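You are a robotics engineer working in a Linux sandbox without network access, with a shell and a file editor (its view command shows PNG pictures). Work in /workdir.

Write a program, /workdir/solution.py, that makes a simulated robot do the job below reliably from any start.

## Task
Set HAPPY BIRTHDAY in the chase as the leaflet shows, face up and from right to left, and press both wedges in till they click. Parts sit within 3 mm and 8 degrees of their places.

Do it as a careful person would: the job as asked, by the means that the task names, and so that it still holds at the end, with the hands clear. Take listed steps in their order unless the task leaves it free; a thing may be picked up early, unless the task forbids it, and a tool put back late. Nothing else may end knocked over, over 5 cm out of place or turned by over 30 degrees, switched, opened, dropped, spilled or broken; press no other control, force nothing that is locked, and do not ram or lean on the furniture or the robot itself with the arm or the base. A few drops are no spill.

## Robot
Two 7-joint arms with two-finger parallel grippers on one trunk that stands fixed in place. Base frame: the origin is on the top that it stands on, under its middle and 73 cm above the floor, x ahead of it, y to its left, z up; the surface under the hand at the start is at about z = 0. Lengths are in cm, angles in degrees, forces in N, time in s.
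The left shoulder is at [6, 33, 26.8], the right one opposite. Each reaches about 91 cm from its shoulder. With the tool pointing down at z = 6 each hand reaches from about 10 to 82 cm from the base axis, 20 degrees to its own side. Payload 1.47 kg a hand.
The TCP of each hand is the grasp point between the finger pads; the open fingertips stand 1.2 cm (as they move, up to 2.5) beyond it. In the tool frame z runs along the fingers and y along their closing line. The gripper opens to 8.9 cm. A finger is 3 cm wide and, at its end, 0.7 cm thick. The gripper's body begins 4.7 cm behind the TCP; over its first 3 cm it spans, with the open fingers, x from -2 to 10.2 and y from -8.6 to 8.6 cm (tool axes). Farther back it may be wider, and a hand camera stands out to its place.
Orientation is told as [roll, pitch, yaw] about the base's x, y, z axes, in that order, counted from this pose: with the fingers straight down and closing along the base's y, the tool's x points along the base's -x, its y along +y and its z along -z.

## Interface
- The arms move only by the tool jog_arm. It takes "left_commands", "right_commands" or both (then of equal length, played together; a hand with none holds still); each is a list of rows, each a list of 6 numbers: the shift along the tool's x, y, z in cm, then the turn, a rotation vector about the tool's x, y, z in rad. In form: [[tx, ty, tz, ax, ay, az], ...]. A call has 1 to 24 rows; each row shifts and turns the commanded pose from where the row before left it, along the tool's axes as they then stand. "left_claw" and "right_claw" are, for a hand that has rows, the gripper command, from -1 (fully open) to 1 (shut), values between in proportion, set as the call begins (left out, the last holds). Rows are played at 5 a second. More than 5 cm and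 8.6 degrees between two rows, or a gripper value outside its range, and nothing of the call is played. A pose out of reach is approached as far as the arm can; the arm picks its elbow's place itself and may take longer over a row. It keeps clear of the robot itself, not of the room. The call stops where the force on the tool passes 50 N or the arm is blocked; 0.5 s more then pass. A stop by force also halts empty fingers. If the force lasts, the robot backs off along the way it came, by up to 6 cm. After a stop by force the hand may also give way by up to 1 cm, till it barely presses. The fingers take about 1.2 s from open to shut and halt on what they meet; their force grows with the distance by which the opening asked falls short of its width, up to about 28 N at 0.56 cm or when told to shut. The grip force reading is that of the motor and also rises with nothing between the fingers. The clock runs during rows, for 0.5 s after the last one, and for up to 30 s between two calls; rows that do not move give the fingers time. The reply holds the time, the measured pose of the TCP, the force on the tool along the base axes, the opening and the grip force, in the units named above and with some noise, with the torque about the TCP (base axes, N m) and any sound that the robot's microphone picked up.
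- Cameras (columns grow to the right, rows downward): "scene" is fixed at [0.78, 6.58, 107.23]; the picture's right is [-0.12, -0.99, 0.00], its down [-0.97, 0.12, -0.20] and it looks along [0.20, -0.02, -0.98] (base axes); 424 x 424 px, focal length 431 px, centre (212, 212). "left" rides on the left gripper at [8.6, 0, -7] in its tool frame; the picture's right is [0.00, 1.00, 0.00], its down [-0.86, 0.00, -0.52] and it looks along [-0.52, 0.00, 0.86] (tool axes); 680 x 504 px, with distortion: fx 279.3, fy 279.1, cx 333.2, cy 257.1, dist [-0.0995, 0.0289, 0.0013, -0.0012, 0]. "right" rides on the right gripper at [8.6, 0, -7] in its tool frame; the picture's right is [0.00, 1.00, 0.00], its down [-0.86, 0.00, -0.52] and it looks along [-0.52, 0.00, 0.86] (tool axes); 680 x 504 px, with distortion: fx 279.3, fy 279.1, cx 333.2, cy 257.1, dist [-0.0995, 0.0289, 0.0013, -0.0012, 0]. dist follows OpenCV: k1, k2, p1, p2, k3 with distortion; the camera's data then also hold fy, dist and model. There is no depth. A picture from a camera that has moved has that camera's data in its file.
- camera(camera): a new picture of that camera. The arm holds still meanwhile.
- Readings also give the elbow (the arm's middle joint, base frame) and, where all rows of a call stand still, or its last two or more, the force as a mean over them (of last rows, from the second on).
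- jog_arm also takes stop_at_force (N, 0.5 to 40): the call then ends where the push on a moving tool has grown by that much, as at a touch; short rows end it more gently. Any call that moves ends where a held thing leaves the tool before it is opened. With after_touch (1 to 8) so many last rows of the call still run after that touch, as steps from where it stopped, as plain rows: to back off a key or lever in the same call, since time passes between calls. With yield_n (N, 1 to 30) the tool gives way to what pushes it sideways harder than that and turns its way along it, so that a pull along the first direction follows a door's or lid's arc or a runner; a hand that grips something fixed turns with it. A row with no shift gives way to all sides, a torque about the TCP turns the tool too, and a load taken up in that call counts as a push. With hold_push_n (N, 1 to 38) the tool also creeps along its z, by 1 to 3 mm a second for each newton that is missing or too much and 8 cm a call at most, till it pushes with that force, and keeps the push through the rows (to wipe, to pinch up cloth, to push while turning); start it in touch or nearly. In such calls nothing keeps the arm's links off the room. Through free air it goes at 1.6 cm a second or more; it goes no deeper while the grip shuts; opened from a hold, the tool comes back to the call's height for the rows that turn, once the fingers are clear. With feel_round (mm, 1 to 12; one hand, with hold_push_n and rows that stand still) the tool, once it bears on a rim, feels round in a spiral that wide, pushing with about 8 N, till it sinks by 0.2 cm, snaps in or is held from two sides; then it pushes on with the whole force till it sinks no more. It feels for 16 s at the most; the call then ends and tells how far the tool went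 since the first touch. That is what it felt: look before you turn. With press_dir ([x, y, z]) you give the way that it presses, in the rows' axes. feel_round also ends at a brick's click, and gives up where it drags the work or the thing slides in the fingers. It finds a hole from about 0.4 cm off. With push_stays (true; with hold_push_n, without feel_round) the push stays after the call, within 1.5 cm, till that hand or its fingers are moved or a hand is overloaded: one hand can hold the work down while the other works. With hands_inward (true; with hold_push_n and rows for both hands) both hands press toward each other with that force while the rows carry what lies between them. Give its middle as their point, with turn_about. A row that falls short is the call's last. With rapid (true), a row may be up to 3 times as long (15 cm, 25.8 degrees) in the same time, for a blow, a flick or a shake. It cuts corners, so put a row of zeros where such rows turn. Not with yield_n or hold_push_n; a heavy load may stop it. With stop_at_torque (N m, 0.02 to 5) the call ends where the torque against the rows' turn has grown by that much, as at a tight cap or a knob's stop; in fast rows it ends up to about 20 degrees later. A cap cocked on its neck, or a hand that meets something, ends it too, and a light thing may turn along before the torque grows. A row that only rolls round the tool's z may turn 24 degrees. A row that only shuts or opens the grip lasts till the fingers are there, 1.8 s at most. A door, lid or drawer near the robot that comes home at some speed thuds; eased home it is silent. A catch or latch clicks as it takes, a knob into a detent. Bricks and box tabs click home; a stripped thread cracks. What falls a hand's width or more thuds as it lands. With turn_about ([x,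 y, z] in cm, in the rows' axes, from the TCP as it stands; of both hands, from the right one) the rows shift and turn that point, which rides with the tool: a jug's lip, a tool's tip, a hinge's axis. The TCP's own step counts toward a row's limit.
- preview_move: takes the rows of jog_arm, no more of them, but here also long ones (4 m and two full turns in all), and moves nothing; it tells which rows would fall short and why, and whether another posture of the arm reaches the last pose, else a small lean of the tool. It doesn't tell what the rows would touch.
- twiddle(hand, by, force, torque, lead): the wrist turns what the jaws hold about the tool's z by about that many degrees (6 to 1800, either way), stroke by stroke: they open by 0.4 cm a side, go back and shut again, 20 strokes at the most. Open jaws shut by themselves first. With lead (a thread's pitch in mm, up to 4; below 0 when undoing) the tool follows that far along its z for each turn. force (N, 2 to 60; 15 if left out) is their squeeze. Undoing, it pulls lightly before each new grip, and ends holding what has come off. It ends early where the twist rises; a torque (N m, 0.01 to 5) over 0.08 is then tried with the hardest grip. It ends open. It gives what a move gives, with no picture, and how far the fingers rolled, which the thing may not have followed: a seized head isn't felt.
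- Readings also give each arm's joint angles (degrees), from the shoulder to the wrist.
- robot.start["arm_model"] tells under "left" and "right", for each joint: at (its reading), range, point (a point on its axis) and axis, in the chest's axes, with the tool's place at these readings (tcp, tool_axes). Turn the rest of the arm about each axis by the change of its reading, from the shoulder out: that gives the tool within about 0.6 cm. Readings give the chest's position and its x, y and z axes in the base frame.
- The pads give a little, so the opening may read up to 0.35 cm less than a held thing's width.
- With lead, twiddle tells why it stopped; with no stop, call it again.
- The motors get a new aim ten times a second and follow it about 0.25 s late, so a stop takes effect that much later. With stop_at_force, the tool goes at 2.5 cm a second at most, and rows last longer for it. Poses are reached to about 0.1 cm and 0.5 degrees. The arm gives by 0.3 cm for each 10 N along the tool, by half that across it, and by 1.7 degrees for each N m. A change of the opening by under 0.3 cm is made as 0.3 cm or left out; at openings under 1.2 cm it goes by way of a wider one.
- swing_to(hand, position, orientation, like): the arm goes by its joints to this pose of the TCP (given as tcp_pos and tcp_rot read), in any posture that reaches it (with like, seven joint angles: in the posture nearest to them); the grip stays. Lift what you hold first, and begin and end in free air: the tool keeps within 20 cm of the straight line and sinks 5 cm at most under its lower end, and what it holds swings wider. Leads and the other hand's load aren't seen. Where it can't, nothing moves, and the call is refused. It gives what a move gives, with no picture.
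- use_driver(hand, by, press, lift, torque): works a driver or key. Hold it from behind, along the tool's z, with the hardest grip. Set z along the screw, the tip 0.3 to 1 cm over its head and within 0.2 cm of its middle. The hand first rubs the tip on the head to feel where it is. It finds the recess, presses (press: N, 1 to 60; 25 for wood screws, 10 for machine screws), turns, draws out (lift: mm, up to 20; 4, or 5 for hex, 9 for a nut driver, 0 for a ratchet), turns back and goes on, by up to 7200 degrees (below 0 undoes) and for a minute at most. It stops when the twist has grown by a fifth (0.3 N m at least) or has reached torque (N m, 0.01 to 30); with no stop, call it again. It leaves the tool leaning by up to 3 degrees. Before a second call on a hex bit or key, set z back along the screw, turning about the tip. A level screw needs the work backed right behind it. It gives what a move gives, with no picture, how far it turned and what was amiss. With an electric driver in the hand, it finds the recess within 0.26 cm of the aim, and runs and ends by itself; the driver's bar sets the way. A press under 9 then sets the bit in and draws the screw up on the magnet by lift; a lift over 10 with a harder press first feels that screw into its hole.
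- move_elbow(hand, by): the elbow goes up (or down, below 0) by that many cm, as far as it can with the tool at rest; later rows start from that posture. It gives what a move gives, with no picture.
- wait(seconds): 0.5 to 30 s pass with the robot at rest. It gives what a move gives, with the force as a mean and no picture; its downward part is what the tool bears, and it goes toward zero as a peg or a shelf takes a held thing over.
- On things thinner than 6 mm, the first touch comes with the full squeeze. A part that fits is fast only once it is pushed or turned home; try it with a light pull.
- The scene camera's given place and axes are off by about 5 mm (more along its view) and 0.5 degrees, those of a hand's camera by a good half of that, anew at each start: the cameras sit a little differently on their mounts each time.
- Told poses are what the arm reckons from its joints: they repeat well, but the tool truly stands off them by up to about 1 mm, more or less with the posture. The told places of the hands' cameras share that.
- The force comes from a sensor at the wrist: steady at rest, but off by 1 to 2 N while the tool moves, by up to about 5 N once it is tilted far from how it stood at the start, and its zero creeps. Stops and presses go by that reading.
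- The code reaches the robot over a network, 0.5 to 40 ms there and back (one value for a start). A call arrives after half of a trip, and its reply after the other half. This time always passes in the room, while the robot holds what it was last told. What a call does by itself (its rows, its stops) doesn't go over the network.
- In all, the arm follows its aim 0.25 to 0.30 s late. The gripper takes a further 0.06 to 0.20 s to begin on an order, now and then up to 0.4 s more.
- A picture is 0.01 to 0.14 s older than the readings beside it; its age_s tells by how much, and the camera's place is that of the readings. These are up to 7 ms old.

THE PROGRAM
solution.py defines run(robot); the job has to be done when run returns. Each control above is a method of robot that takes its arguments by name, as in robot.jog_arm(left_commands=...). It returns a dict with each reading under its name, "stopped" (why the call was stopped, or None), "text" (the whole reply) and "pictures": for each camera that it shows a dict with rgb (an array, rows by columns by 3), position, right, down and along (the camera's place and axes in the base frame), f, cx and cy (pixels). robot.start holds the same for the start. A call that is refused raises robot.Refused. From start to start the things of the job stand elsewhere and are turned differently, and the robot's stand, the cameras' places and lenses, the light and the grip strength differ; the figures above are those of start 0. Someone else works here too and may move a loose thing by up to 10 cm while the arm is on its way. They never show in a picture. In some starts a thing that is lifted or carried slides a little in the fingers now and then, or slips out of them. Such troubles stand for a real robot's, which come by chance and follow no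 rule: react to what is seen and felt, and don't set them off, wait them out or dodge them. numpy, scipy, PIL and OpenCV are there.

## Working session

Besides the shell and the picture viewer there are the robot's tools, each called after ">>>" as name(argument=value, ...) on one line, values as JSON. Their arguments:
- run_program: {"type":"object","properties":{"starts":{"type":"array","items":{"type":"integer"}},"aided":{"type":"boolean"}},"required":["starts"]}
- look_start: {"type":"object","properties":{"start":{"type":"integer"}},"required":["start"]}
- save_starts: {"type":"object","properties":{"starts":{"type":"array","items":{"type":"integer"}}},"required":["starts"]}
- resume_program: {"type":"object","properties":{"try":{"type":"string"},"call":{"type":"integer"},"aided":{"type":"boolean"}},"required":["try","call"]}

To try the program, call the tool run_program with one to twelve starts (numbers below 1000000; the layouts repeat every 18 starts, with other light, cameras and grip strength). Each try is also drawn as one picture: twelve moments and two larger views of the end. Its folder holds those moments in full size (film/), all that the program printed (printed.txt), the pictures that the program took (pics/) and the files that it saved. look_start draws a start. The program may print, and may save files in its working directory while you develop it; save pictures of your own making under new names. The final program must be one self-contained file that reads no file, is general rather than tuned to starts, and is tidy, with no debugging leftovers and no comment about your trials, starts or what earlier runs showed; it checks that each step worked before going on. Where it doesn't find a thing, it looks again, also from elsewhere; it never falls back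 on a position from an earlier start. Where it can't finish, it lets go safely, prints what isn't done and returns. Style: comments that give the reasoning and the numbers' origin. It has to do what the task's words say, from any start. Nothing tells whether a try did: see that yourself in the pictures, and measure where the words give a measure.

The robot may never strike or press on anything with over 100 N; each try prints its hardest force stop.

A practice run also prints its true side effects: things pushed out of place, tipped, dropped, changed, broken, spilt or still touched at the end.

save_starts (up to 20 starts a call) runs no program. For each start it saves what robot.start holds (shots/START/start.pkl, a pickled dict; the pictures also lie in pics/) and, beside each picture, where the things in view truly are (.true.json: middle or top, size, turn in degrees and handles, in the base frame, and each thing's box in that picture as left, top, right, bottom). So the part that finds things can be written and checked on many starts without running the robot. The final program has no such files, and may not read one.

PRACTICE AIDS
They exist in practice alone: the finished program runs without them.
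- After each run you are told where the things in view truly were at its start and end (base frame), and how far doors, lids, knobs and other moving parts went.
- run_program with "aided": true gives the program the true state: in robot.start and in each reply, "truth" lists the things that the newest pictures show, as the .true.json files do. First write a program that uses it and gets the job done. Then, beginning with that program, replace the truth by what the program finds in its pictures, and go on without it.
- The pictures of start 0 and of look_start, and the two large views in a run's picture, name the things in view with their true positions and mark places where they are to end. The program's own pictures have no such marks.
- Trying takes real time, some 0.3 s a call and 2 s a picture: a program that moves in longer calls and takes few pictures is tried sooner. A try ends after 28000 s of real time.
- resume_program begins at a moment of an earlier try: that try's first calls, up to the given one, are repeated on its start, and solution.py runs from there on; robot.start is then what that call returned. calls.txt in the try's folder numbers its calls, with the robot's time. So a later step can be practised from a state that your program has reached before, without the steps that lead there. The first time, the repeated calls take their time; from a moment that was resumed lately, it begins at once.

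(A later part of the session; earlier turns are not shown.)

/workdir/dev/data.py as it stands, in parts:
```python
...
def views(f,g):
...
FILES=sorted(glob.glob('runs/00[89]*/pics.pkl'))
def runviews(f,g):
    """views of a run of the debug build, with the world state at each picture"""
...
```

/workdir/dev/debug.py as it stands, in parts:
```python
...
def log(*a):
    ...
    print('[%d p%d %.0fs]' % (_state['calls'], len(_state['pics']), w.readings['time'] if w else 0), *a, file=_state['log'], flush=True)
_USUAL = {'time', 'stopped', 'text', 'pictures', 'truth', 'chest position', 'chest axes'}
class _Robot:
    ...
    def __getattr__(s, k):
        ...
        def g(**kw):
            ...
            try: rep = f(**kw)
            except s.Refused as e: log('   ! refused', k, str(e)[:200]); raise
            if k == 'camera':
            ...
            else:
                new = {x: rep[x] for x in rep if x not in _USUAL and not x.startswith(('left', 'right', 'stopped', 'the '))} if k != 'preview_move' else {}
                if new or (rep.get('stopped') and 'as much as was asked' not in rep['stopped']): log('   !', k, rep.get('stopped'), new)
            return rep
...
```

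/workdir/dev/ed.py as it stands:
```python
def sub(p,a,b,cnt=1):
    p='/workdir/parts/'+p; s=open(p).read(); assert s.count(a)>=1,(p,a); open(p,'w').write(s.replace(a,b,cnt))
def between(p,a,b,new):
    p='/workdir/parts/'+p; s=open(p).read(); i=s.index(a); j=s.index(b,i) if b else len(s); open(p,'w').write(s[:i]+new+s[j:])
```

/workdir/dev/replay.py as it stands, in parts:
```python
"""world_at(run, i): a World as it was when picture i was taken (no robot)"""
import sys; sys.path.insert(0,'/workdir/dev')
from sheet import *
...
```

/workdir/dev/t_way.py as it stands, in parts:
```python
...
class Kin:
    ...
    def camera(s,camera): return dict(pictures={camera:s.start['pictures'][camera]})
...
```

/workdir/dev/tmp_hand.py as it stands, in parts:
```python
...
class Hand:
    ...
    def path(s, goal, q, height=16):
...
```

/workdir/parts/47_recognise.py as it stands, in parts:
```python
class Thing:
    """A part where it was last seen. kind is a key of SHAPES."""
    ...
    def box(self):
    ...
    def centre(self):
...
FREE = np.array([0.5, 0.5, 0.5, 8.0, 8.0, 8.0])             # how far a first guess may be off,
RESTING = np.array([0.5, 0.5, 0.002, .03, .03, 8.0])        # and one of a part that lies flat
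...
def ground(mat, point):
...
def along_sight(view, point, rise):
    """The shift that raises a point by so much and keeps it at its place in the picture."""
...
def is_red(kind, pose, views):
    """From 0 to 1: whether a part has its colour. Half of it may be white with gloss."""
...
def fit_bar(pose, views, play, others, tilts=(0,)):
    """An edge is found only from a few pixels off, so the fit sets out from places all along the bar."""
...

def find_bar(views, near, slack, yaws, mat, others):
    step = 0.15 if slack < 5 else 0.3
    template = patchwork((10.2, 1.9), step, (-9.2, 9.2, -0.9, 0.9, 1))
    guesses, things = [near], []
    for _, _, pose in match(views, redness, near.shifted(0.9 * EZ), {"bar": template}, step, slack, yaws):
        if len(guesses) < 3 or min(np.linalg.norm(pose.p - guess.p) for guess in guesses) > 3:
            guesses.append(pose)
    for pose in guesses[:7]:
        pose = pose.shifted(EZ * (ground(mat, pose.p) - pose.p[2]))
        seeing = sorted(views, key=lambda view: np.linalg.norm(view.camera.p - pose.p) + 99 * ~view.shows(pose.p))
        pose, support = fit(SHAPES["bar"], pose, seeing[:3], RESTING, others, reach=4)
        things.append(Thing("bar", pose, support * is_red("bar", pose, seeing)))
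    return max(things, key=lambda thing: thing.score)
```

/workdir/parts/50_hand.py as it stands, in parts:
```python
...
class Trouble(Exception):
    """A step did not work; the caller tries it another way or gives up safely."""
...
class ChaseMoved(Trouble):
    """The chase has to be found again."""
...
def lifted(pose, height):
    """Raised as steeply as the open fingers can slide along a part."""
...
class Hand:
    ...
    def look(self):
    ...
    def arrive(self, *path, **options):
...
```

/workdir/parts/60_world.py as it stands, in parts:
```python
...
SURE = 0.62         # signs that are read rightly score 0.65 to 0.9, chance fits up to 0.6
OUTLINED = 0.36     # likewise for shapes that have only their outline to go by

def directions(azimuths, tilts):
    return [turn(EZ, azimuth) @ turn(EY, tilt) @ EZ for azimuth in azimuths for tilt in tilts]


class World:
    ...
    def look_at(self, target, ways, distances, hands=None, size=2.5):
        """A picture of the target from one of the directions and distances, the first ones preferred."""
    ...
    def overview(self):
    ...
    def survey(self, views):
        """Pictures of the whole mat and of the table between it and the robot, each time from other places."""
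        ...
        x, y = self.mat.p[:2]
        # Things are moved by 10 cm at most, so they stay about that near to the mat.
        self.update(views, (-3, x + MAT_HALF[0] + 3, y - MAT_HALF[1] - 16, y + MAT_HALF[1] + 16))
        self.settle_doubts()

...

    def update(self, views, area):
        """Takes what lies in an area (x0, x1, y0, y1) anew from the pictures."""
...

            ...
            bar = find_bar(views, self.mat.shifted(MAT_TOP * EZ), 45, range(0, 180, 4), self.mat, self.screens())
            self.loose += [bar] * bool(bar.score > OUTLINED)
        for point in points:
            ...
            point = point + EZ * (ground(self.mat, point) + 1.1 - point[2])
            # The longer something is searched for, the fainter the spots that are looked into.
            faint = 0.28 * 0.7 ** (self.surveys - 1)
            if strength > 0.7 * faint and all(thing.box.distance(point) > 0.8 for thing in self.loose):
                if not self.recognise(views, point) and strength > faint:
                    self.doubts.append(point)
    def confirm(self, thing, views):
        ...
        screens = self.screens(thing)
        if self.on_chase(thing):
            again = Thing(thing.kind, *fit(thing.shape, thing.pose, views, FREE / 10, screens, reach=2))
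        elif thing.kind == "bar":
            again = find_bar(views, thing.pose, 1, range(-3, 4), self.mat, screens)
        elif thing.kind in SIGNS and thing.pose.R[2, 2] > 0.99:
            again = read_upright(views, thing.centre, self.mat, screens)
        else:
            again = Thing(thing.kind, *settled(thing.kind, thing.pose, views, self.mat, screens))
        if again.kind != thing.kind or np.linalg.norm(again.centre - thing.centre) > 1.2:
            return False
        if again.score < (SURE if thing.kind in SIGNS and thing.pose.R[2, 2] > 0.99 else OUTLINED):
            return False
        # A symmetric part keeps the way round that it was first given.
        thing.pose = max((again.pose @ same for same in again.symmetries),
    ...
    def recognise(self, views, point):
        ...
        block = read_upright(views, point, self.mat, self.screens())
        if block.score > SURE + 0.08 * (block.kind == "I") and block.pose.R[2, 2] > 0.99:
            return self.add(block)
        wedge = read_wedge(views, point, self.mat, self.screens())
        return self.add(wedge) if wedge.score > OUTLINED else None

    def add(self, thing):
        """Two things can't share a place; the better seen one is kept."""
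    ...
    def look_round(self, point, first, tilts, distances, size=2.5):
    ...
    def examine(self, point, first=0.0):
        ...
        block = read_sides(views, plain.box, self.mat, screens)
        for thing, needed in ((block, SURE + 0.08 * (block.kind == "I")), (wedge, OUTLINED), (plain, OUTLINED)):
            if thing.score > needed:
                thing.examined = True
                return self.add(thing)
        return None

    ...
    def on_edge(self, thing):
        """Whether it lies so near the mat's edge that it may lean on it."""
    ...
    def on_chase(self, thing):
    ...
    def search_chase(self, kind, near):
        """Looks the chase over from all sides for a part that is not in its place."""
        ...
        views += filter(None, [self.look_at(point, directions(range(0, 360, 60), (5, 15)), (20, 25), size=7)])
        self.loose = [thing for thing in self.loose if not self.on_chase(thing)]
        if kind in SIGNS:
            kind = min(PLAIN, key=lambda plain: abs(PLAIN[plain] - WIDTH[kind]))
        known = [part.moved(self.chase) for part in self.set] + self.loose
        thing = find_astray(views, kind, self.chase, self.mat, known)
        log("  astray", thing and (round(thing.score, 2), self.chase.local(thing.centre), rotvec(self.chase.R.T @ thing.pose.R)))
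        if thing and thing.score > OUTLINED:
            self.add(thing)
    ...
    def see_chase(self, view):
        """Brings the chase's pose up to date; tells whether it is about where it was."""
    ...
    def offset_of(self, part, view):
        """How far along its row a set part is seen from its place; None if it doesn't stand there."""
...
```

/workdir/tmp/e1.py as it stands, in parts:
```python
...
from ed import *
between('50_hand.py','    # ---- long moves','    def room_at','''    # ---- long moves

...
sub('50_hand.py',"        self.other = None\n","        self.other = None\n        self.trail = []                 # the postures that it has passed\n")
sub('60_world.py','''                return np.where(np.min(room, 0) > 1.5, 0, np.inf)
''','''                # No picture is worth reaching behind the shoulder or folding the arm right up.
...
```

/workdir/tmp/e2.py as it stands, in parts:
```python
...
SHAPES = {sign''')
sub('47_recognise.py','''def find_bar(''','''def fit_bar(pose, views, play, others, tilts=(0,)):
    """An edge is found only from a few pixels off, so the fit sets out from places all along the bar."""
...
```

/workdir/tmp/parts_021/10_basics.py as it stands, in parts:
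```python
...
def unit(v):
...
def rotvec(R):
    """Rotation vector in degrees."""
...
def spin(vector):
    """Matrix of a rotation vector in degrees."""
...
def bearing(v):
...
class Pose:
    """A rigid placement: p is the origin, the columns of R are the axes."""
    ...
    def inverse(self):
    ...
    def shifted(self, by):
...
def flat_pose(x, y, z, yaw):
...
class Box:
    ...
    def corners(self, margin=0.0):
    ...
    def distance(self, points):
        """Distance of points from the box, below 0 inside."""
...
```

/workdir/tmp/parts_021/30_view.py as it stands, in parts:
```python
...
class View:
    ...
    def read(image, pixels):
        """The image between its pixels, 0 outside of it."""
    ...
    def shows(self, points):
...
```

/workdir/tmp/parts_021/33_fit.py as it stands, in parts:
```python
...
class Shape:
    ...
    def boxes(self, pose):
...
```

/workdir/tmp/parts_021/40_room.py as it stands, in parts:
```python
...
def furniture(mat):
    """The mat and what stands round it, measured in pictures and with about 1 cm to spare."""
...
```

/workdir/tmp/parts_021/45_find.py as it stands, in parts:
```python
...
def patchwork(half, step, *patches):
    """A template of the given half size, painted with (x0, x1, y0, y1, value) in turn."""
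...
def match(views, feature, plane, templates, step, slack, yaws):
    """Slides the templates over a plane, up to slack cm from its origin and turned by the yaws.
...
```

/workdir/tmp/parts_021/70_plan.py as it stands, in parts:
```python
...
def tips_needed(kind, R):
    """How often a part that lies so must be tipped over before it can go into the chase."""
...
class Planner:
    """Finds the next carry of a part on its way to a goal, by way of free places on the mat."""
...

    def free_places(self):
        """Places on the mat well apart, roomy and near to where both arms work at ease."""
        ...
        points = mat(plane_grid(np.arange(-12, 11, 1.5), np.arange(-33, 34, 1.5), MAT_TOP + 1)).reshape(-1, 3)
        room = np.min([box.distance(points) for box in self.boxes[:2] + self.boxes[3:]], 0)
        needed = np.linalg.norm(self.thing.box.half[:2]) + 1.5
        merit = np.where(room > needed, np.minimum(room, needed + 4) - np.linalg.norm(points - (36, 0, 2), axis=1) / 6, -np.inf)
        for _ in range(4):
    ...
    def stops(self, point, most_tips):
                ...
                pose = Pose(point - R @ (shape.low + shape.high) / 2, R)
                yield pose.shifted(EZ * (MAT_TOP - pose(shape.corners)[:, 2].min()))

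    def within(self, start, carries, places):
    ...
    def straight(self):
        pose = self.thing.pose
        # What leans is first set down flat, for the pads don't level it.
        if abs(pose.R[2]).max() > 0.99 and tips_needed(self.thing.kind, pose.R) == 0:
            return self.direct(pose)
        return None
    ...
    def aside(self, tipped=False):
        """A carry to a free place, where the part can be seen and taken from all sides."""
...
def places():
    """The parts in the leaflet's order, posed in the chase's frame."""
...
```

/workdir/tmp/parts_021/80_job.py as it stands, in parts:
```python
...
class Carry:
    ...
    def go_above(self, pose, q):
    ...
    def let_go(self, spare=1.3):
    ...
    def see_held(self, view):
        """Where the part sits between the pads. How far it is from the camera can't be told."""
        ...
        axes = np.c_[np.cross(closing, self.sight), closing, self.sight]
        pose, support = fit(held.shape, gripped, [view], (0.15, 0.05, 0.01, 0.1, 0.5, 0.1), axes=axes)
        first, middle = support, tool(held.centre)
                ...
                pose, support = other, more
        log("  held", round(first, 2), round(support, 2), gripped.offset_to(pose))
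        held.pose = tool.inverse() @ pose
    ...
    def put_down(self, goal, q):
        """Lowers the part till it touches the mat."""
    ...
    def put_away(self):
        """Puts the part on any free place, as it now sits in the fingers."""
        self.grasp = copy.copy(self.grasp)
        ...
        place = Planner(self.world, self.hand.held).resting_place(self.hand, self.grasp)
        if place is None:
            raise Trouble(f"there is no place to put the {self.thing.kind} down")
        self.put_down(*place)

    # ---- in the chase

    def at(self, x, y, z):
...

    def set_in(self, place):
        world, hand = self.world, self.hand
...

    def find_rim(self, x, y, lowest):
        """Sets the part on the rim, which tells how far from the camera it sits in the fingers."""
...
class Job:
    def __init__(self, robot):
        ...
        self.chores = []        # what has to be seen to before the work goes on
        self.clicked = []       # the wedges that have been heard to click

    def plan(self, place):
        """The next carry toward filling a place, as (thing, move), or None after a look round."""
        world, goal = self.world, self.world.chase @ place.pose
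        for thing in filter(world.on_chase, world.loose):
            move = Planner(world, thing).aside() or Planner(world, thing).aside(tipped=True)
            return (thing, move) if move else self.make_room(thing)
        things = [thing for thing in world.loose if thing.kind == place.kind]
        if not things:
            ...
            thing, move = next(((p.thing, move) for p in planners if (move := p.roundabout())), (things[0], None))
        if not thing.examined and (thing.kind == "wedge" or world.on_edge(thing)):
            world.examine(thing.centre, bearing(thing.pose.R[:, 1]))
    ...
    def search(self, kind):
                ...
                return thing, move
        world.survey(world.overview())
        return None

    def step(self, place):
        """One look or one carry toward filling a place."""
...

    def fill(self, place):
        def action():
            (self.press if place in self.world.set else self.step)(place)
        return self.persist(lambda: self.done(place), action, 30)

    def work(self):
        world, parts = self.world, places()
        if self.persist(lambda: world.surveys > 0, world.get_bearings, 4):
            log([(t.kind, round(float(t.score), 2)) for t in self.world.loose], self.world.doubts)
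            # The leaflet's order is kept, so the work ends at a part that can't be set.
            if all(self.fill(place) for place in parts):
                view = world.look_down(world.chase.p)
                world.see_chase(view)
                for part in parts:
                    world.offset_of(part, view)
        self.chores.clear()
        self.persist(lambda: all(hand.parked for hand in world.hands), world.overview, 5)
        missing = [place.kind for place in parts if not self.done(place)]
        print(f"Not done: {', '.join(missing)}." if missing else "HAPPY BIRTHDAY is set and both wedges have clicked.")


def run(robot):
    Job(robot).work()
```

View /workdir/tmp/a.png

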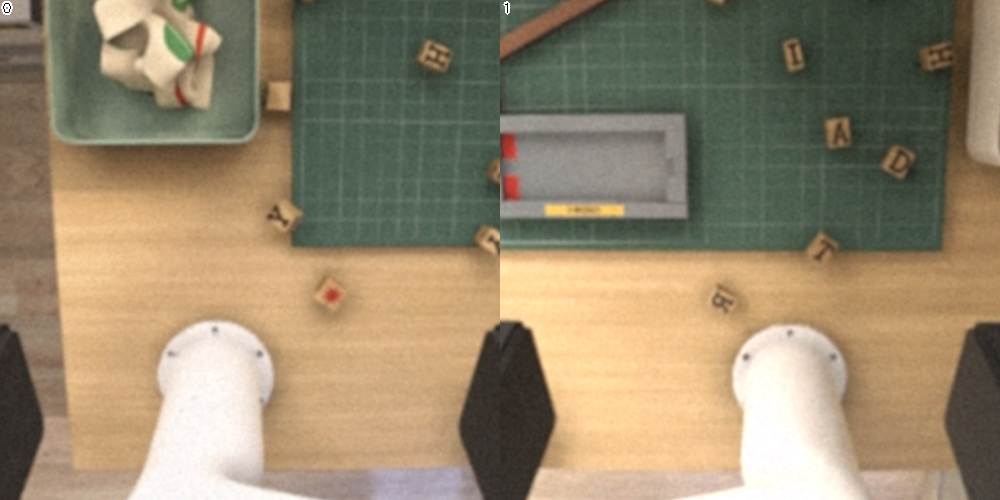

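```bash
cd /workdir; cat dev/data.py | head -40; ls -d runs/008* runs/009* | tr '\n' ' '
```

```text
import pickle, glob, numpy as np, cv2
def load(path):
    d=pickle.load(open(path,'rb'))
    for p in d['pics']:
        if p['rgb'].ndim!=3: p['rgb']=cv2.imdecode(p['rgb'],1)
    return d
def lib():
    g={}
    exec(''.join(open(p).read() for p in sorted(glob.glob('/workdir/parts/*.py'))),g)
    return g
def views(f,g):
    d=load(f); c=pickle.load(open('/workdir/tmp/cal.pkl','rb'))[f]
    V=[g['View'](p,p['gap'],c['mounts'][p['hand']]) for p in d['pics']]
    for v,p in zip(V,d['pics']): v.tag=p['tag']; v.truth=p['truth']; v.hand=p['hand']
    mat=g['Pose'](*c['mat'])
    for h in ('left','right'):
        v=[v for v in V if v.hand==h and v.tag=='over'][0]
        rgb,seen=v.sample(mat(g['plane_grid'](np.arange(-14,15),np.arange(-35,36),.9))); k=np.exp(np.median(g['greenness'](rgb[seen]))-.15)
        for v in V:
            if v.hand==h: v.rgb[...,0]*=k
    return V,g['Pose'](*c['mat']),g['Pose'](*c['chase'])
FILES=sorted(glob.glob('runs/00[89]*/pics.pkl'))
def runviews(f,g):
    """views of a run of the debug build, with the world state at each picture"""
    if not f.endswith('.pkl'): f=sorted(glob.glob('/workdir/runs/'+f+'*'))[0]+'/pics.pkl'
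    d=load(f); V=[]; P=g['Pose']; T=g['Thing']
    last={p['hand']:p for p in d['pics']}
    for p in d['pics']:
        l=last[p['hand']]
        v=g['View'](p,p['gap'],l['mount'],l.get('gain',1.0)); v.hand=p['hand']; v.truth=p['truth']
        v.chase=p['chase'] and P(*p['chase']); v.mat=p['mat'] and P(*p['mat']); v.doubts=p['doubts']
        v.held=p['held'] and T(p['held'][0],P(*p['held'][1])); v.set=[T(k,P(*q)) for k,q in p['set']]; v.loose=[T(k,P(*q)) for k,q in p['loose']]
        V.append(v)
    return V
runs/008_start13 runs/008_start2 runs/009_start10 runs/009_start12 runs/009_start14 runs/009_start17 runs/009_start3 runs/009_start4 runs/009_start5 runs/009_start6 runs/009_start7 runs/009_start8 runs/009_start9 
```

```bash
cd /workdir; cat > tmp/e3.py <<'E'
import sys; sys.path.insert(0,'/workdir/dev')
from ed import *
between('47_recognise.py','def find_bar(',None,'''def find_bar(views, near, slack, yaws, mat, others):
    """The bar is the one strip that is less green than both its sides, on the mat and on the table."""
    step = 0.15 if slack < 5 else 0.3
    template = patchwork((10.2, 1.9), step, (-99, 99, -99, 99, 1), (-9.2, 9.2, -0.9, 0.9, 0))
    guesses = []
    for view in views:
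        guesses += match([view], greenness, near.shifted(0.9 * EZ), {"bar": template}, step, slack, yaws)[:1]
    things = [Thing("bar", near)]
    for likeness, _, pose in sorted(guesses, key=lambda guess: -guess[0])[:4]:
        pose = pose.shifted(EZ * (ground(mat, pose.p) - pose.p[2]))
        seeing = sorted(views, key=lambda view: np.linalg.norm(view.camera.p - pose.p) + 99 * ~view.shows(pose.p))
        pose, support = fit_bar(pose, seeing[:2], RESTING, others)
        things.append(Thing("bar", pose, np.sqrt(max(0, likeness) * support) * is_red("bar", pose, seeing)))
    return max(things, key=lambda thing: thing.score)
''')
E
python3 tmp/e3.py; sed -i 's/for likeness, _, pose in sorted(guesses/for fitness, _, pose in sorted(guesses/; s/max(0, likeness) \* support/max(0, fitness) * support/' parts/47_recognise.py
cat > tmp/d4.py <<'E'
import sys; sys.path.insert(0,'/workdir/dev')
from replay import *
import data,time
def test(name,V,mat,chase,true):
    scr=furniture(mat)[1:]+MAST+SHAPES['chase'].boxes(chase); t=time.time()
    b=find_bar(V,mat.shifted(MAT_TOP*EZ),45,range(0,180,4),mat,scr)
    print(name,len(V),round(b.score,2),b.centre[:2],true,'%.1fs'%(time.time()-t))
for f in FILES:
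    V,mat,chase=data.views(f,G); tr=[t['centre'] for v in V[:3] for t in v.truth if 'bar' in t['name']]
    test(f[5:16],[v for v in V if v.tag=='over'],mat,chase,tr[:1])
for s in (0,2,6,13):
    V=runviews(f'021_start{s}',G); test(s,V[:14],V[14].mat,V[14].chase,'')
    test('  no bar',V[-3:] if s!=6 else V[:0],V[14].mat,V[14].chase,'')
E
python3 tmp/d4.py
```

```text
008_start13 2 0.72 [ 43.83 -22.27] [[43.8, -22.5, 1.6]] 0.9s
008_start2/ 2 0.77 [ 44.45 -10.07] [[44.3, -10.2, 1.6]] 0.9s
009_start10 2 0.84 [ 31.03 -26.75] [[31.0, -26.8, 1.6]] 0.8s
009_start12 2 0.81 [ 47.77 -19.8 ] [[47.8, -19.8, 1.6]] 0.9s
009_start14 2 0.83 [46.23  7.3 ] [[46.2, 7.2, 1.6]] 0.9s
009_start17 2 0.77 [41.09  7.99] [[41.0, 8.0, 1.6]] 0.9s
009_start3/ 2 0.85 [45.59 23.7 ] [[45.6, 23.7, 1.6]] 0.8s
009_start4/ 2 0.78 [44.45 -1.31] [[44.3, -1.3, 1.6]] 0.9s
009_start5/ 2 0.83 [ 44.61 -12.9 ] [[44.5, -12.8, 1.6]] 0.9s
009_start6/ 2 0.83 [42.19  2.14] [[42.1, 2.2, 1.6]] 0.9s
009_start7/ 2 0.72 [ 37.31 -20.27] [[37.3, -20.3, 1.6]] 0.9s
009_start9/ 2 0.75 [46.96  0.41] [[46.7, 0.5, 1.6]] 1.0s
0 14 0.71 [47.95 11.64]  2.2s
  no bar 3 0.57 [51.67 -4.16]  1.2s
2 14 0.61 [ 44.36 -10.23]  2.5s
  no bar 3 0.46 [ 51.34 -13.18]  1.3s
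6 14 0.7 [41.94  1.99]  2.1s
  no bar 0 0.0 [ 30.5 -17.2]  0.0s
13 14 0.73 [ 43.71 -22.45]  2.5s
  no bar 3 0.46 [ 51.05 -29.91]  1.2s
```

```bash
cd /workdir; cat > tmp/e4.py <<'E'
import sys; sys.path.insert(0,'/workdir/dev')
from ed import *
between('47_recognise.py','def find_bar(',None,'''def find_bar(views, near, slack, yaws, mat, others):
    """The bar is the one strip that is less green than both its sides, on the mat and on the table."""
    step, guesses = 0.15 if slack < 5 else 0.3, []
    template = patchwork((10.2, 1.9), step, (-99, 99, -99, 99, 1), (-9.2, 9.2, -0.9, 0.9, 0))
    for view in views:
        found = match([view], greenness, near.shifted(0.9 * EZ), {"bar": template}, step, slack, yaws)
        # The strip of table between the mat and the leaflet looks much the same.
        guesses += [one for one in found if all(box.distance(one[2].p) > 2.5 for box in furniture(mat)[1:])][:1]
    best = Thing("bar", near)
    for rank, (fitness, _, pose) in enumerate(sorted(guesses, key=lambda guess: -guess[0])[:4]):
        pose = pose.shifted(EZ * (ground(mat, pose.p) - pose.p[2]))
        seeing = sorted(views, key=lambda view: np.linalg.norm(view.camera.p - pose.p) + 99 * ~view.shows(pose.p))
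        fits = [fit_bar(pose, seeing[:2], RESTING, others)]
        if rank == 0 and fits[0][1] < 0.55:
            # If it has fallen, it may lie across a block or the chase. A freer fit always gains a little.
            for rise in (0.7, 1.4, 2.1):
                raised = pose.shifted(along_sight(seeing[0], pose.p, rise))
                raised, support = fit_bar(raised, seeing[:3], (0.5, 0.5, 0.5, 1, 3, 3), others, range(-12, 13, 4))
                fits.append((raised, support - 0.1))
        pose, support = max(fits, key=lambda one: one[1])
        score = np.sqrt(max(0, fitness * support)) * is_red("bar", pose, seeing)
        best = Thing("bar", pose, score) if score > best.score else best
    return best
''')
# world
sub('60_world.py','''        self.update(views, (-3, x + MAT_HALF[0] + 3, y - MAT_HALF[1] - 16, y + MAT_HALF[1] + 16))
''','''        # The longer something is searched for, the fainter the spots that are looked into.
        area = (0, x + MAT_HALF[0] + 11, y - MAT_HALF[1] - 16, y + MAT_HALF[1] + 16)
        self.update(views, area, 0.28 * 0.75 ** min(self.surveys - 1, 2))
''')
sub('60_world.py','''        # Things are moved by 10 cm at most, so they stay about that near to the mat.
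        # The longer''','''        # Things are moved by 10 cm at most, so they stay about that near to the mat.
        # The longer''')
sub('60_world.py','def update(self, views, area):','def update(self, views, area, faint=0.28):')
sub('60_world.py','''            # The longer something is searched for, the fainter the spots that are looked into.
            faint = 0.28 * 0.7 ** (self.surveys - 1)
''','')
sub('60_world.py','''            self.loose += [bar] * bool(bar.score > OUTLINED)''','''            self.loose += [bar] * bool(bar.score > 0.5)         # it scores 0.6 to 0.85''')
sub('60_world.py','''        if self.on_chase(thing):
            again = Thing(thing.kind, *fit(thing.shape, thing.pose, views, FREE / 10, screens, reach=2))
        elif thing.kind == "bar":
            again = find_bar(views, thing.pose, 1, range(-3, 4), self.mat, screens)
''','''        if thing.kind == "bar":
            level = flat_pose(*thing.pose.p, bearing(thing.pose.R[:, 0]))
            again = find_bar(views, level, 1, range(-3, 4), self.mat, screens)
        elif self.on_chase(thing):
            again = Thing(thing.kind, *fit(thing.shape, thing.pose, views, FREE / 10, screens, reach=2))
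''')
sub('60_world.py','''        self.loose = [thing for thing in self.loose if not self.on_chase(thing)]
        if kind in SIGNS:
''','''        self.loose = [thing for thing in self.loose if not self.on_chase(thing)]
        if kind == "bar":
            return self.update(views, (0, 0, 0, 0))
        if kind in SIGNS:
''')
sub('60_world.py','''        if self.on_chase(thing):
            self.search_chase(thing.kind, thing.centre)
        else:
''','''        if self.on_chase(thing):
            self.search_chase(thing.kind, thing.centre)
        elif thing.kind == "bar":
            self.loose.remove(thing)
            self.update(self.look_round(thing.centre, 45, (35, 20), (26, 32), 9), (0, 0, 0, 0))
        else:
''')
# plan
sub('70_plan.py','''        needed = np.linalg.norm(self.thing.box.half[:2]) + 1.5
''','''        needed = min(np.linalg.norm(self.thing.box.half[:2]), 2.0) + 1.5
''')
sub('70_plan.py','''        room = np.min([box.distance(points) for box in self.boxes[:2] + self.boxes[3:]], 0)
''','''        room = self.room(points)
''')
sub('70_plan.py','''    def free_places(self):''','''    def room(self, points):
        """The distance from all that stands on or beside the mat."""
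        return np.min([box.distance(points) for box in self.boxes if box.corners()[:, 2].max() > MAT_TOP + 0.1], 0)

    def free_places(self):''')
sub('70_plan.py','''                yield pose.shifted(EZ * (MAT_TOP - pose(shape.corners)[:, 2].min()))
''','''                pose = pose.shifted(EZ * (MAT_TOP - pose(shape.corners)[:, 2].min()))
                if self.thing.kind != "bar" or self.room(pose(shape.points)).min() > 1.5:
                    yield pose
''')
sub('70_plan.py','''        # What leans is first set down flat, for the pads don't level it.
        if abs(pose.R[2]).max() > 0.99 and tips_needed(self.thing.kind, pose.R) == 0:
''','''        # A block that leans is first set down flat, for the pads don't level it.
        level = abs(pose.R[2]).max() > 0.99 or self.thing.kind == "bar"
        if level and tips_needed(self.thing.kind, pose.R) == 0:
''')
# job
between('80_job.py','        pose, support = fit(held.shape, gripped','        log("  held"','''
        def fitted(guess, slide, tilt, reach):
            if held.kind == "bar":          # it is long enough for its size to show how far it is
                return fit_bar(guess, [view], (0.2, 0.05, slide, 0.1, tilt, 0.3), ())
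            return fit(held.shape, guess, [view], (slide, 0.05, 0.01, 0.1, tilt, 0.1), reach=reach, axes=axes)

        pose, support = fitted(gripped, 0.15, 0.5, 3)
        first, middle = support, tool(held.centre)
        sink, tilts = -unit(EZ - closing * closing[2]), (0, -4, 4) if held.kind == "bar" else (0, -10, 10)
        for slide, tilt in itertools.product((0, 0.4, 0.8, -0.3), tilts):
            about = spin(tilt * closing)
            guess = Pose(middle + about @ (gripped.p - middle) + slide * sink, about @ gripped.R)
            other, more = fitted(guess, 0.3, 4, 4)
            # A freer fit always gains a little, so it has to gain more than that.
            if more > max(support, first + 0.12):
                pose, support = other, more
''')
between('80_job.py','    def set_in(self, place):','    def find_rim','''    def sight_in(self, place):
        """One picture shows both the part and the chase, so that the camera's errors cancel."""
        world, hand = self.world, self.hand
        view = hand.look()
        support = self.see_held(view)
        if not world.see_chase(view):
            raise ChaseMoved("the chase is not where it was")
        self.home = world.chase @ place.pose @ hand.held.pose.inverse()
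        if support < 0.4 or np.linalg.norm(rotvec(self.home.R.T @ hand.aim.R)) > 15:
            raise Trouble(f"the {place.kind} has turned in the fingers")

    def set_in(self, place):
        self.go_above(self.move.goal, self.move.q_goal)
        self.sight_in(place)
        if place.kind == "bar":
            self.lay_bar(place)
        else:
            self.lower_into_row(place)
        # The fingers open only a little, for the other row stands 1.6 cm away.
        self.let_go(0.55)

    def lay_bar(self, place):
        """Its notches leave 0.05 cm all round, less than the arm's aim, so it is felt in."""
        hand = self.hand
        for attempt in range(5):
            hand.arrive(self.at(0, 0, RIM + 0.8))
            self.feel(0.15, 4, z=0)
            # With one end still on the rim its middle would stand 0.45 cm high.
            if self.where()[2] > 0.2:
                hand.move(hand.aim, hold_push_n=6, feel_round=2 + attempt % 3)
                log("    felt", self.where())
            if self.where()[2] < 0.2:
                return
            # It may have turned between the pads meanwhile.
            hand.move(lifted(hand.pose, 1.8), step=1.0)
            self.sight_in(place)
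        raise Trouble("the bar does not go into its notches")

''')
sub('80_job.py','''        if place is None:
            raise Trouble(f"there is no place to put the {self.thing.kind} down")
        self.put_down(*place)
''','''        self.put_down(*place or (self.move.start, self.move.q_start))
''')
sub('80_job.py','"""Puts the part on any free place, as it now sits in the fingers."""','"""Puts the part on any free place as it now sits in the fingers, or else back where it was."""')
sub('80_job.py','''    # ---- in the chase
''','''    def set_down_here(self):
        """The last resort: straight down until the part rests on something."""
        self.hand.move(self.hand.pose.shifted(-self.hand.pose.p[2] * EZ), step=0.4, stop_at_force=4)
        self.let_go()

    # ---- in the chase
''')
sub('80_job.py','''        for thing in filter(world.on_chase, world.loose):
            move = Planner(world, thing).aside() or Planner(world, thing).aside(tipped=True)
            return (thing, move) if move else self.make_room(thing)
''','''        for thing in world.loose:
            if thing.kind != "bar" and world.on_chase(thing):
                move = Planner(world, thing).aside() or Planner(world, thing).aside(tipped=True)
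                return (thing, move) if move else self.make_room(thing)
''')
sub('80_job.py','''        if not thing.examined and (thing.kind == "wedge" or world.on_edge(thing)):''','''        if not thing.examined and thing.kind != "bar" and (thing.kind == "wedge" or world.on_edge(thing)):''')
sub('80_job.py','''        world.survey(world.overview())
        return None

    def step''','''        self.searches += 1
        if self.searches > 5:
            raise Missing(f"the {kind} is nowhere to be found")
        if self.searches == 2:
            return world.search_chase(kind, world.chase.p)
        return world.survey(world.overview())

    def step''')
sub('80_job.py','''        self.clicked = []       # the wedges that have been heard to click
''','''        self.clicked = []       # the wedges that have been heard to click
        self.searches = 0       # how often the table has been searched for the present part
''')
sub('50_hand.py','''ROOMY = ''','''class Missing(Exception):
    """No search has brought a part to light, so there is no use in trying on."""


ROOMY = ''')
between('80_job.py','    def fill(self, place):','def run(robot)','''    def fill(self, place):
        def action():
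            (self.press if place in self.world.set else self.step)(place)
        self.searches = 0
        return self.persist(lambda: self.done(place), action, 30)

    def check(self, parts):
        """A last look from above; what isn't seen in its place counts as not done."""
        world = self.world
        for tilt in (10, 30):
            view = parts and world.look_at(world.chase.p, directions(range(0, 360, 60), (tilt,)), (24, 30), size=11)
            if view and world.see_chase(view):
                parts = [part for part in parts if abs(world.offset_of(part, view) or 9) > 0.3]
        return parts

    def work(self):
        world, parts = self.world, places()
        missing = parts
        try:
            if self.persist(lambda: world.surveys > 0, world.get_bearings, 4):
                log([(t.kind, round(float(t.score), 2)) for t in self.world.loose], self.world.doubts)
                # The leaflet's order is kept, so the work ends at a part that can't be set.
                all(self.fill(place) for place in parts)
        except Missing as reason:
            print(f"Giving up: {reason}")
        self.chores.clear()
        if not self.persist(lambda: True, None, 4):
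            self.carry.set_down_here()
        unseen = self.check([place for place in parts if self.done(place)])
        self.persist(lambda: all(hand.parked for hand in world.hands), world.overview, 5)
        missing = [place.kind for place in parts if place in unseen or not self.done(place)]
        print(f"Not done: {', '.join(missing)}." if missing else "HAPPY BIRTHDAY is set and both wedges have clicked.")


''')
sub('80_job.py',"        missing = parts\n","")
s=open('dev/debug.py').read()
s=s.replace("'chest position', 'chest axes'}","'chest position', 'chest axes', 'stops so far'}").replace("log('   ! refused', k, str(e)[:200])","log('   ! refused', k, np.round(kw.get('position', 0)), np.round(kw.get('like', 0)))")
s=s.replace("                if new or","                if k == 'swing_to' and abs(np.subtract(rep[kw['hand'] + '_joint angles'], kw['like'])).max() > 20: log('   ! other posture', np.round(kw['like']), np.round(rep[kw['hand'] + '_joint angles']))\n                if new or")
open('dev/debug.py','w').write(s)
E
python3 tmp/e4.py; python3 dev/build.py dev/debug.py; python3 -m pyflakes solution.py 2>/dev/null | head; python3 tmp/d4.py | tail -9; python3 dev/t_way.py 3
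```

```text
009_start9/ 2 0.75 [46.96  0.41] [[46.7, 0.5, 1.6]] 0.9s
0 14 0.71 [47.95 11.64]  2.2s
  no bar 3 0.4 [36.99 35.04]  8.0s
2 14 0.61 [ 44.36 -10.23]  15.5s
  no bar 3 0.45 [21.12  8.74]  13.2s
6 14 0.7 [41.94  1.99]  2.3s
  no bar 0 0.0 [ 30.5 -17.2]  0.0s
13 14 0.73 [ 43.71 -22.45]  2.6s
  no bar 3 0.52 [ 47.1  -35.55]  10.4s
3 19s swings 29 105 load x<8 |y|<30 z<14 A[13.  0.]:3views
```

```bash
cd /workdir; cat > tmp/e5.py <<'E'
import sys; sys.path.insert(0,'/workdir/dev')
from ed import *
between('60_world.py','SURE = ','def directions','''def convincing(thing):
    """Signs that are read rightly score 0.65 to 0.9 and chance fits up to 0.6, a plain I somewhat
    more. The bar scores 0.6 to 0.85, and what has only its outline to go by 0.4 to 0.7."""
    if thing.kind in SIGNS:
        return thing.score > 0.62 + 0.08 * (thing.kind == "I")
    return thing.score > (0.55 if thing.kind == "bar" else 0.36)


''')
sub('60_world.py','''            self.loose += [bar] * bool(bar.score > 0.5)         # it scores 0.6 to 0.85''','''            if convincing(bar):
                self.loose.append(bar)''')
sub('60_world.py','''        if again.score < (SURE if thing.kind in SIGNS and thing.pose.R[2, 2] > 0.99 else OUTLINED):
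            return False
''','''        # The sign of a block that has fallen over is not read again; its outline has to do.
        by_outline = thing.kind in SIGNS and (thing.pose.R[2, 2] <= 0.99 or self.on_chase(thing))
        if not convincing(Thing("block", again.pose, again.score) if by_outline else again):
            return False
''')
sub('60_world.py','''if block.score > SURE + 0.08 * (block.kind == "I") and block''','''if convincing(block) and block''')
sub('60_world.py','if wedge.score > OUTLINED else None','if convincing(wedge) else None')
sub('60_world.py','''        for thing, needed in ((block, SURE + 0.08 * (block.kind == "I")), (wedge, OUTLINED), (plain, OUTLINED)):
            if thing.score > needed:
                thing.examined = True
                return self.add(thing)
''','''        for thing in filter(convincing, (block, wedge, plain)):
            thing.examined = True
            return self.add(thing)
''')
sub('60_world.py','if thing and thing.score > OUTLINED:','if thing and convincing(thing):')
sub('80_job.py','''                parts = [part for part in parts if abs(world.offset_of(part, view) or 9) > 0.3]
''','''                offsets = [world.offset_of(part, view) for part in parts]
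                parts = [part for part, off in zip(parts, offsets) if off is None or abs(off) > 0.3]
''')
E
python3 tmp/e5.py; grep -n "SURE\|OUTLINED" parts/*.py; python3 dev/build.py dev/debug.py; python3 dev/t_way.py 3
```

```text
3 19s swings 29 105 load x<8 |y|<30 z<14 A[13.  0.]:3views
```

>>> run_program(starts=[19,22,23,24,25,26])

```text
start 19: the program ran to its end; ended at 843 s after 569 calls; force stops 1, the hardest at 69 N; side effects: none; picture: runs/025_start19/film.png
truly, at the start (base frame, cm): type chase middle [29.3, -10.2, 1.9], turned -81.0 degrees; spacing bar middle [41.0, -12.0, 1.6], turned -90.0 degrees; star block middle [45.6, -18.5, 2.1], turned -109.0 degrees; letter h block middle [32.7, 24.0, 2.1], turned 153.0 degrees; letter a block middle [15.5, -5.5, 1.2], turned -85.0 degrees; letter p block middle [42.4, 22.3, 2.1], turned 6.0 degrees; letter p block middle [47.9, -35.0, 2.1], turned 105.0 degrees; letter y block middle [14.2, 14.2, 1.2], turned -144.0 degrees; star block middle [10.4, 6.5, 1.2], turned 18.0 degrees; letter b block middle [48.3, 11.8, 2.1], turned -42.0 degrees; letter i block middle [37.0, -24.2, 2.1], turned -162.0 degrees; letter r block middle [29.3, -28.0, 2.1], turned 114.0 degrees; letter t block middle [14.8, -17.7, 1.2], turned -26.0 degrees; letter h block middle [45.3, -44.8, 2.1], turned 74.0 degrees; letter d block middle [40.7, -42.0, 2.1], turned -86.0 degrees; letter a block middle [32.0, -42.9, 2.1], turned -108.0 degrees
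truly, at the end (base frame, cm): type chase middle [29.3, -10.2, 1.9], turned -81.0 degrees; spacing bar middle [29.3, -10.3, 2.7], turned 99.0 degrees; star block middle [32.6, -16.9, 3.2], turned 99.0 degrees; letter h block middle [32.2, -14.6, 3.2], turned 99.0 degrees; letter a block middle [26.5, -6.7, 3.2], turned -81.0 degrees; letter p block middle [31.2, -8.6, 3.2], turned -81.0 degrees; letter p block middle [31.6, -10.6, 3.2], turned -81.0 degrees; letter y block middle [26.2, -4.8, 3.2], turned -81.0 degrees; star block middle [30.6, -4.4, 3.2], turned -81.0 degrees; letter b block middle [28.3, -17.9, 3.2], turned -81.0 degrees; letter i block middle [28.1, -16.3, 3.2], turned 99.0 degrees; letter r block middle [27.8, -14.6, 3.2], turned -81.0 degrees; letter t block middle [27.5, -12.6, 3.2], turned -81.0 degrees; letter h block middle [27.2, -10.7, 3.2], turned 99.0 degrees; letter d block middle [26.8, -8.7, 3.2], turned -81.0 degrees; letter a block middle [31.9, -12.6, 3.2], turned -81.0 degrees
HAPPY BIRTHDAY is set and both wedges have clicked.

start 22: the program ran to its end; ended at 1354 s after 818 calls; force stops 1, the hardest at 78 N; side effects: none; picture: runs/025_start22/film.png
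truly, at the start (base frame, cm): type chase middle [29.5, -2.0, 1.9], turned -90.0 degrees; spacing bar middle [44.3, -1.3, 1.6], turned 89.0 degrees; star block middle [40.5, -16.4, 2.1], turned 17.0 degrees; letter h block middle [47.2, 34.7, 2.1], turned -177.0 degrees; letter a block middle [18.8, -2.2, 1.6], turned -52.0 degrees; letter p block middle [42.3, 32.4, 2.1], turned -174.0 degrees; letter p block middle [48.3, -32.3, 2.1], turned 80.0 degrees; letter y block middle [10.7, 23.6, 1.2], turned 177.0 degrees; star block middle [25.0, 32.4, 2.1], turned -93.0 degrees; letter b block middle [48.4, 26.0, 2.1], turned 37.0 degrees; letter i block middle [45.5, -24.1, 2.1], turned -54.0 degrees; letter r block middle [15.7, -22.8, 1.2], turned -96.0 degrees; letter t block middle [26.6, -28.1, 2.1], turned 33.0 degrees; letter h block middle [31.4, -35.3, 2.1], turned -101.0 degrees; letter d block middle [43.7, -30.6, 2.1], turned 128.0 degrees; letter a block middle [33.5, -26.1, 2.1], turned 56.0 degrees
truly, at the end (base frame, cm): type chase middle [29.5, -2.0, 1.9], turned -90.0 degrees; spacing bar middle [29.5, -2.0, 2.7], turned -90.0 degrees; star block middle [31.7, -9.1, 3.2], turned -90.0 degrees; letter h block middle [41.6, -2.2, 2.2], turned -179.0 degrees; letter a block middle [41.5, -2.0, 4.8], turned -179.0 degrees; letter p block middle [31.7, -0.8, 3.2], turned -90.0 degrees; letter p block middle [31.7, -2.8, 3.2], turned -90.0 degrees; letter y block middle [10.7, 23.6, 1.2], turned 177.0 degrees; star block middle [31.7, 3.6, 3.2], turned -90.0 degrees; letter b block middle [27.4, -9.4, 3.2], turned -90.0 degrees; letter i block middle [27.4, -7.8, 3.2], turned -90.0 degrees; letter r block middle [27.3, -6.1, 3.2], turned -88.0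 degrees; letter t block middle [27.4, -4.0, 3.2], turned -90.0 degrees; letter h block middle [31.7, -6.8, 3.2], turned -90.0 degrees; letter d block middle [43.7, -30.6, 2.1], turned 128.0 degrees; letter a block middle [31.7, -4.8, 3.2], turned -90.0 degrees
Trying again: the chase is not where it was
Trying again: neither hand can take the bar
Trying again: the chase is not where it was
Giving up: the H is nowhere to be found
Not done: H, D, A, Y, wedge, wedge.

start 23: the program ran to its end; ended at 858 s after 561 calls; force stops 0; side effects: type wedge is still touched; picture: runs/025_start23/film.png
truly, at the start (base frame, cm): type chase middle [29.7, -14.5, 1.9], turned -90.0 degrees; spacing bar middle [44.5, -12.8, 1.6], turned 102.0 degrees; star block middle [42.5, -33.9, 2.1], turned 115.0 degrees; letter h block middle [31.9, 23.6, 2.1], turned 155.0 degrees; letter a block middle [21.2, -1.2, 2.1], turned -136.0 degrees; letter p block middle [47.4, 19.2, 2.1], turned 116.0 degrees; letter p block middle [40.8, -47.6, 2.1], turned -44.0 degrees; letter y block middle [27.3, 24.5, 2.1], turned -123.0 degrees; star block middle [13.0, 20.8, 1.2], turned -36.0 degrees; letter b block middle [37.5, 17.8, 2.1], turned 2.0 degrees; letter i block middle [38.5, -5.1, 2.1], turned 168.0 degrees; letter r block middle [12.8, -18.9, 1.2], turned 89.0 degrees; letter t block middle [17.6, -35.6, 1.0], turned 121.0 degrees; letter h block middle [34.6, -42.9, 2.1], turned -35.0 degrees; letter d block middle [31.0, -35.0, 2.1], turned -151.0 degrees; letter a block middle [44.1, -39.8, 2.1], turned 173.0 degrees
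truly, at the end (base frame, cm): type chase middle [29.7, -14.5, 1.9], turned -90.0 degrees; spacing bar middle [29.7, -14.6, 2.7], turned -90.0 degrees; star block middle [31.9, -21.6, 3.2], turned 90.0 degrees; letter h block middle [27.5, -14.6, 3.2], turned -90.0 degrees; letter a block middle [27.5, -10.6, 3.2], turned -90.0 degrees; letter p block middle [31.9, -15.3, 3.2], turned -90.0 degrees; letter p block middle [31.9, -13.3, 3.2], turned -90.0 degrees; letter y block middle [27.5, -8.5, 3.2], turned -90.0 degrees; star block middle [31.9, -9.0, 3.2], turned 90.0 degrees; letter b block middle [27.5, -21.9, 3.2], turned -90.0 degrees; letter i block middle [27.5, -20.3, 3.2], turned -90.0 degrees; letter r block middle [27.5, -18.6, 3.2], turned -90.0 degrees; letter t block middle [27.5, -16.6, 3.2], turned -90.0 degrees; letter h block middle [31.9, -19.3, 3.2], turned -90.0 degrees; letter d block middle [27.5, -12.6, 3.2], turned -90.0 degrees; letter a block middle [31.9, -17.3, 3.2], turned -90.0 degrees
Trying again: the B slipped out of the fingers
kages/numpy/_core/_methods.py", line 47, in _amin
    return umr_minimum(a, axis, None, out, keepdims, initial, where)
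ValueError: zero-size array to reduction operation minimum which has no identity

start 24: the program ran to its end; ended at 760 s after 408 calls; force stops 0; side effects: none; picture: runs/025_start24/film.png
truly, at the start (base frame, cm): type chase middle [24.5, -17.0, 1.9], turned -90.0 degrees; spacing bar middle [42.1, 2.2, 1.6], turned -106.0 degrees; star block middle [40.9, -27.3, 2.1], turned -52.0 degrees; letter h block middle [34.1, 8.4, 2.1], turned -113.0 degrees; letter a block middle [12.5, -12.5, 1.0], turned -168.0 degrees; letter p block middle [26.7, 17.4, 2.1], turned 148.0 degrees; letter p block middle [43.6, -41.8, 2.1], turned -163.0 degrees; letter y block middle [15.9, 5.3, 2.1], turned 77.0 degrees; star block middle [8.4, 12.2, 1.2], turned -153.0 degrees; letter b block middle [43.2, 19.9, 2.1], turned 150.0 degrees; letter i block middle [43.8, -19.7, 2.1], turned -69.0 degrees; letter t block middle [3.3, -20.4, 1.2], turned -145.0 degrees; letter h block middle [38.5, -51.9, 2.1], turned -6.0 degrees; letter d block middle [31.6, -53.0, 2.1], turned -73.0 degrees; letter a block middle [33.4, -44.8, 2.1], turned 117.0 degrees; letter y block middle [10.0, -9.4, 1.2], turned 137.0 degrees
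truly, at the end (base frame, cm): type chase middle [24.5, -17.0, 1.9], turned -90.0 degrees; spacing bar middle [24.5, -17.0, 2.7], turned 90.0 degrees; star block middle [26.6, -24.1, 3.2], turned -90.0 degrees; letter h block middle [26.7, -21.8, 3.2], turned 90.0 degrees; letter a block middle [12.5, -12.5, 1.0], turned -168.0 degrees; letter p block middle [26.7, -15.7, 3.2], turned -90.0 degrees; letter p block middle [26.7, -17.8, 3.2], turned -90.0 degrees; letter y block middle [26.6, -13.7, 3.2], turned -90.0 degrees; star block middle [26.6, -11.4, 3.2], turned -179.0 degrees; letter b block middle [43.2, 19.9, 2.1], turned 150.0 degrees; letter i block middle [43.8, -19.7, 2.1], turned -69.0 degrees; letter t block middle [3.3, -20.4, 1.2], turned -145.0 degrees; letter h block middle [38.5, -51.9, 2.1], turned -6.0 degrees; letter d block middle [31.6, -53.0, 2.1], turned -73.0 degrees; letter a block middle [26.7, -19.8, 3.2], turned -90.0 degrees; letter y block middle [10.0, -9.4, 1.2], turned 137.0 degrees
Not done: B, I, R, T, H, D, A, Y, wedge, wedge.

start 25: the program ran to its end; ended at 1374 s after 834 calls; force stops 0; side effects: none; picture: runs/025_start25/film.png
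truly, at the start (base frame, cm): type chase middle [29.5, -12.0, 1.9], turned -90.0 degrees; spacing bar middle [37.3, -20.3, 1.6], turned 88.0 degrees; star block middle [46.1, -18.7, 2.1], turned 100.0 degrees; letter h block middle [41.3, 13.3, 2.1], turned -67.0 degrees; letter a block middle [16.1, -7.2, 1.2], turned 107.0 degrees; letter p block middle [48.6, 11.5, 2.1], turned -95.0 degrees; letter p block middle [36.0, -42.5, 2.1], turned -73.0 degrees; letter y block middle [17.4, 19.5, 1.2], turned 20.0 degrees; star block middle [21.3, 9.6, 2.1], turned 127.0 degrees; letter b block middle [34.3, 16.3, 2.1], turned -148.0 degrees; letter i block middle [46.7, -7.5, 2.1], turned -80.0 degrees; letter r block middle [18.1, -27.5, 1.0], turned -4.0 degrees; letter t block middle [18.2, -18.7, 1.0], turned 40.0 degrees; letter h block middle [47.6, -46.3, 2.1], turned 68.0 degrees; letter d block middle [44.4, -39.4, 2.1], turned -15.0 degrees; letter a block middle [31.1, -36.4, 2.1], turned -89.0 degrees
truly, at the end (base frame, cm): type chase middle [29.5, -12.0, 1.9], turned -90.0 degrees; spacing bar middle [29.5, -12.0, 2.7], turned -90.0 degrees; star block middle [31.7, -19.1, 3.2], turned 90.0 degrees; letter h block middle [27.3, -12.1, 3.2], turned -90.0 degrees; letter a block middle [31.7, -14.8, 3.2], turned -90.0 degrees; letter p block middle [31.7, -12.8, 3.2], turned -90.0 degrees; letter p block middle [31.7, -10.8, 3.2], turned -90.0 degrees; letter y block middle [27.3, -6.1, 3.2], turned -90.0 degrees; star block middle [31.7, -6.4, 3.2], turned -90.0 degrees; letter b block middle [27.3, -19.4, 3.2], turned -90.0 degrees; letter i block middle [27.3, -17.8, 3.2], turned -90.0 degrees; letter r block middle [27.3, -16.1, 3.2], turned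 -90.0 degrees; letter t block middle [27.3, -14.1, 3.2], turned -90.0 degrees; letter h block middle [31.7, -16.8, 3.2], turned 90.0 degrees; letter d block middle [27.3, -10.1, 3.2], turned -90.0 degrees; letter a block middle [27.3, -8.1, 3.2], turned -90.0 degrees
HAPPY BIRTHDAY is set and both wedges have clicked.

start 26: the program ran to its end; ended at 807 s after 551 calls; force stops 0; side effects: none; picture: runs/025_start26/film.png
truly, at the start (base frame, cm): type chase middle [29.5, -12.0, 1.9], turned -90.0 degrees; spacing bar middle [49.2, -1.9, 1.6], turned 88.0 degrees; star block middle [44.7, -25.9, 2.1], turned 15.0 degrees; letter h block middle [46.4, 13.6, 2.1], turned -94.0 degrees; letter a block middle [17.5, -9.3, 1.2], turned 136.0 degrees; letter p block middle [45.0, 20.1, 2.1], turned -102.0 degrees; letter p block middle [34.2, -38.1, 2.1], turned -172.0 degrees; letter y block middle [18.3, 3.9, 1.0], turned 159.0 degrees; star block middle [19.2, 26.3, 1.2], turned -112.0 degrees; letter b block middle [31.8, 23.1, 2.1], turned -58.0 degrees; letter i block middle [43.3, 4.1, 2.1], turned -132.0 degrees; letter r block middle [16.1, -26.7, 1.2], turned -64.0 degrees; letter t block middle [26.7, -35.2, 2.1], turned 109.0 degrees; letter h block middle [42.6, -47.1, 2.1], turned 22.0 degrees; letter d block middle [41.1, -42.1, 2.1], turned 7.0 degrees; letter a block middle [46.1, -42.1, 2.1], turned -148.0 degrees
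truly, at the end (base frame, cm): type chase middle [29.5, -12.0, 1.9], turned -90.0 degrees; spacing bar middle [29.6, -12.0, 2.7], turned -90.0 degrees; star block middle [31.7, -19.1, 3.2], turned -90.0 degrees; letter h block middle [31.7, -16.8, 3.2], turned -90.0 degrees; letter a block middle [27.4, -8.0, 3.2], turned -90.0 degrees; letter p block middle [31.7, -10.8, 3.2], turned -90.0 degrees; letter p block middle [31.7, -12.8, 3.2], turned -90.0 degrees; letter y block middle [18.3, 3.9, 1.0], turned 159.0 degrees; star block middle [31.7, -6.4, 3.2], turned 90.0 degrees; letter b block middle [27.4, -19.4, 3.2], turned -90.0 degrees; letter i block middle [27.4, -17.8, 3.2], turned -90.0 degrees; letter r block middle [27.4, -16.1, 3.2], turned -90.0 degrees; letter t block middle [27.4, -14.1, 3.2], turned -90.0 degrees; letter h block middle [27.4, -12.1, 3.2], turned -90.0 degrees; letter d block middle [27.5, -10.1, 3.2], turned -90.0 degrees; letter a block middle [31.7, -14.8, 3.2], turned -90.0 degrees
Giving up: the Y is nowhere to be found
Not done: Y, wedge, wedge.
```

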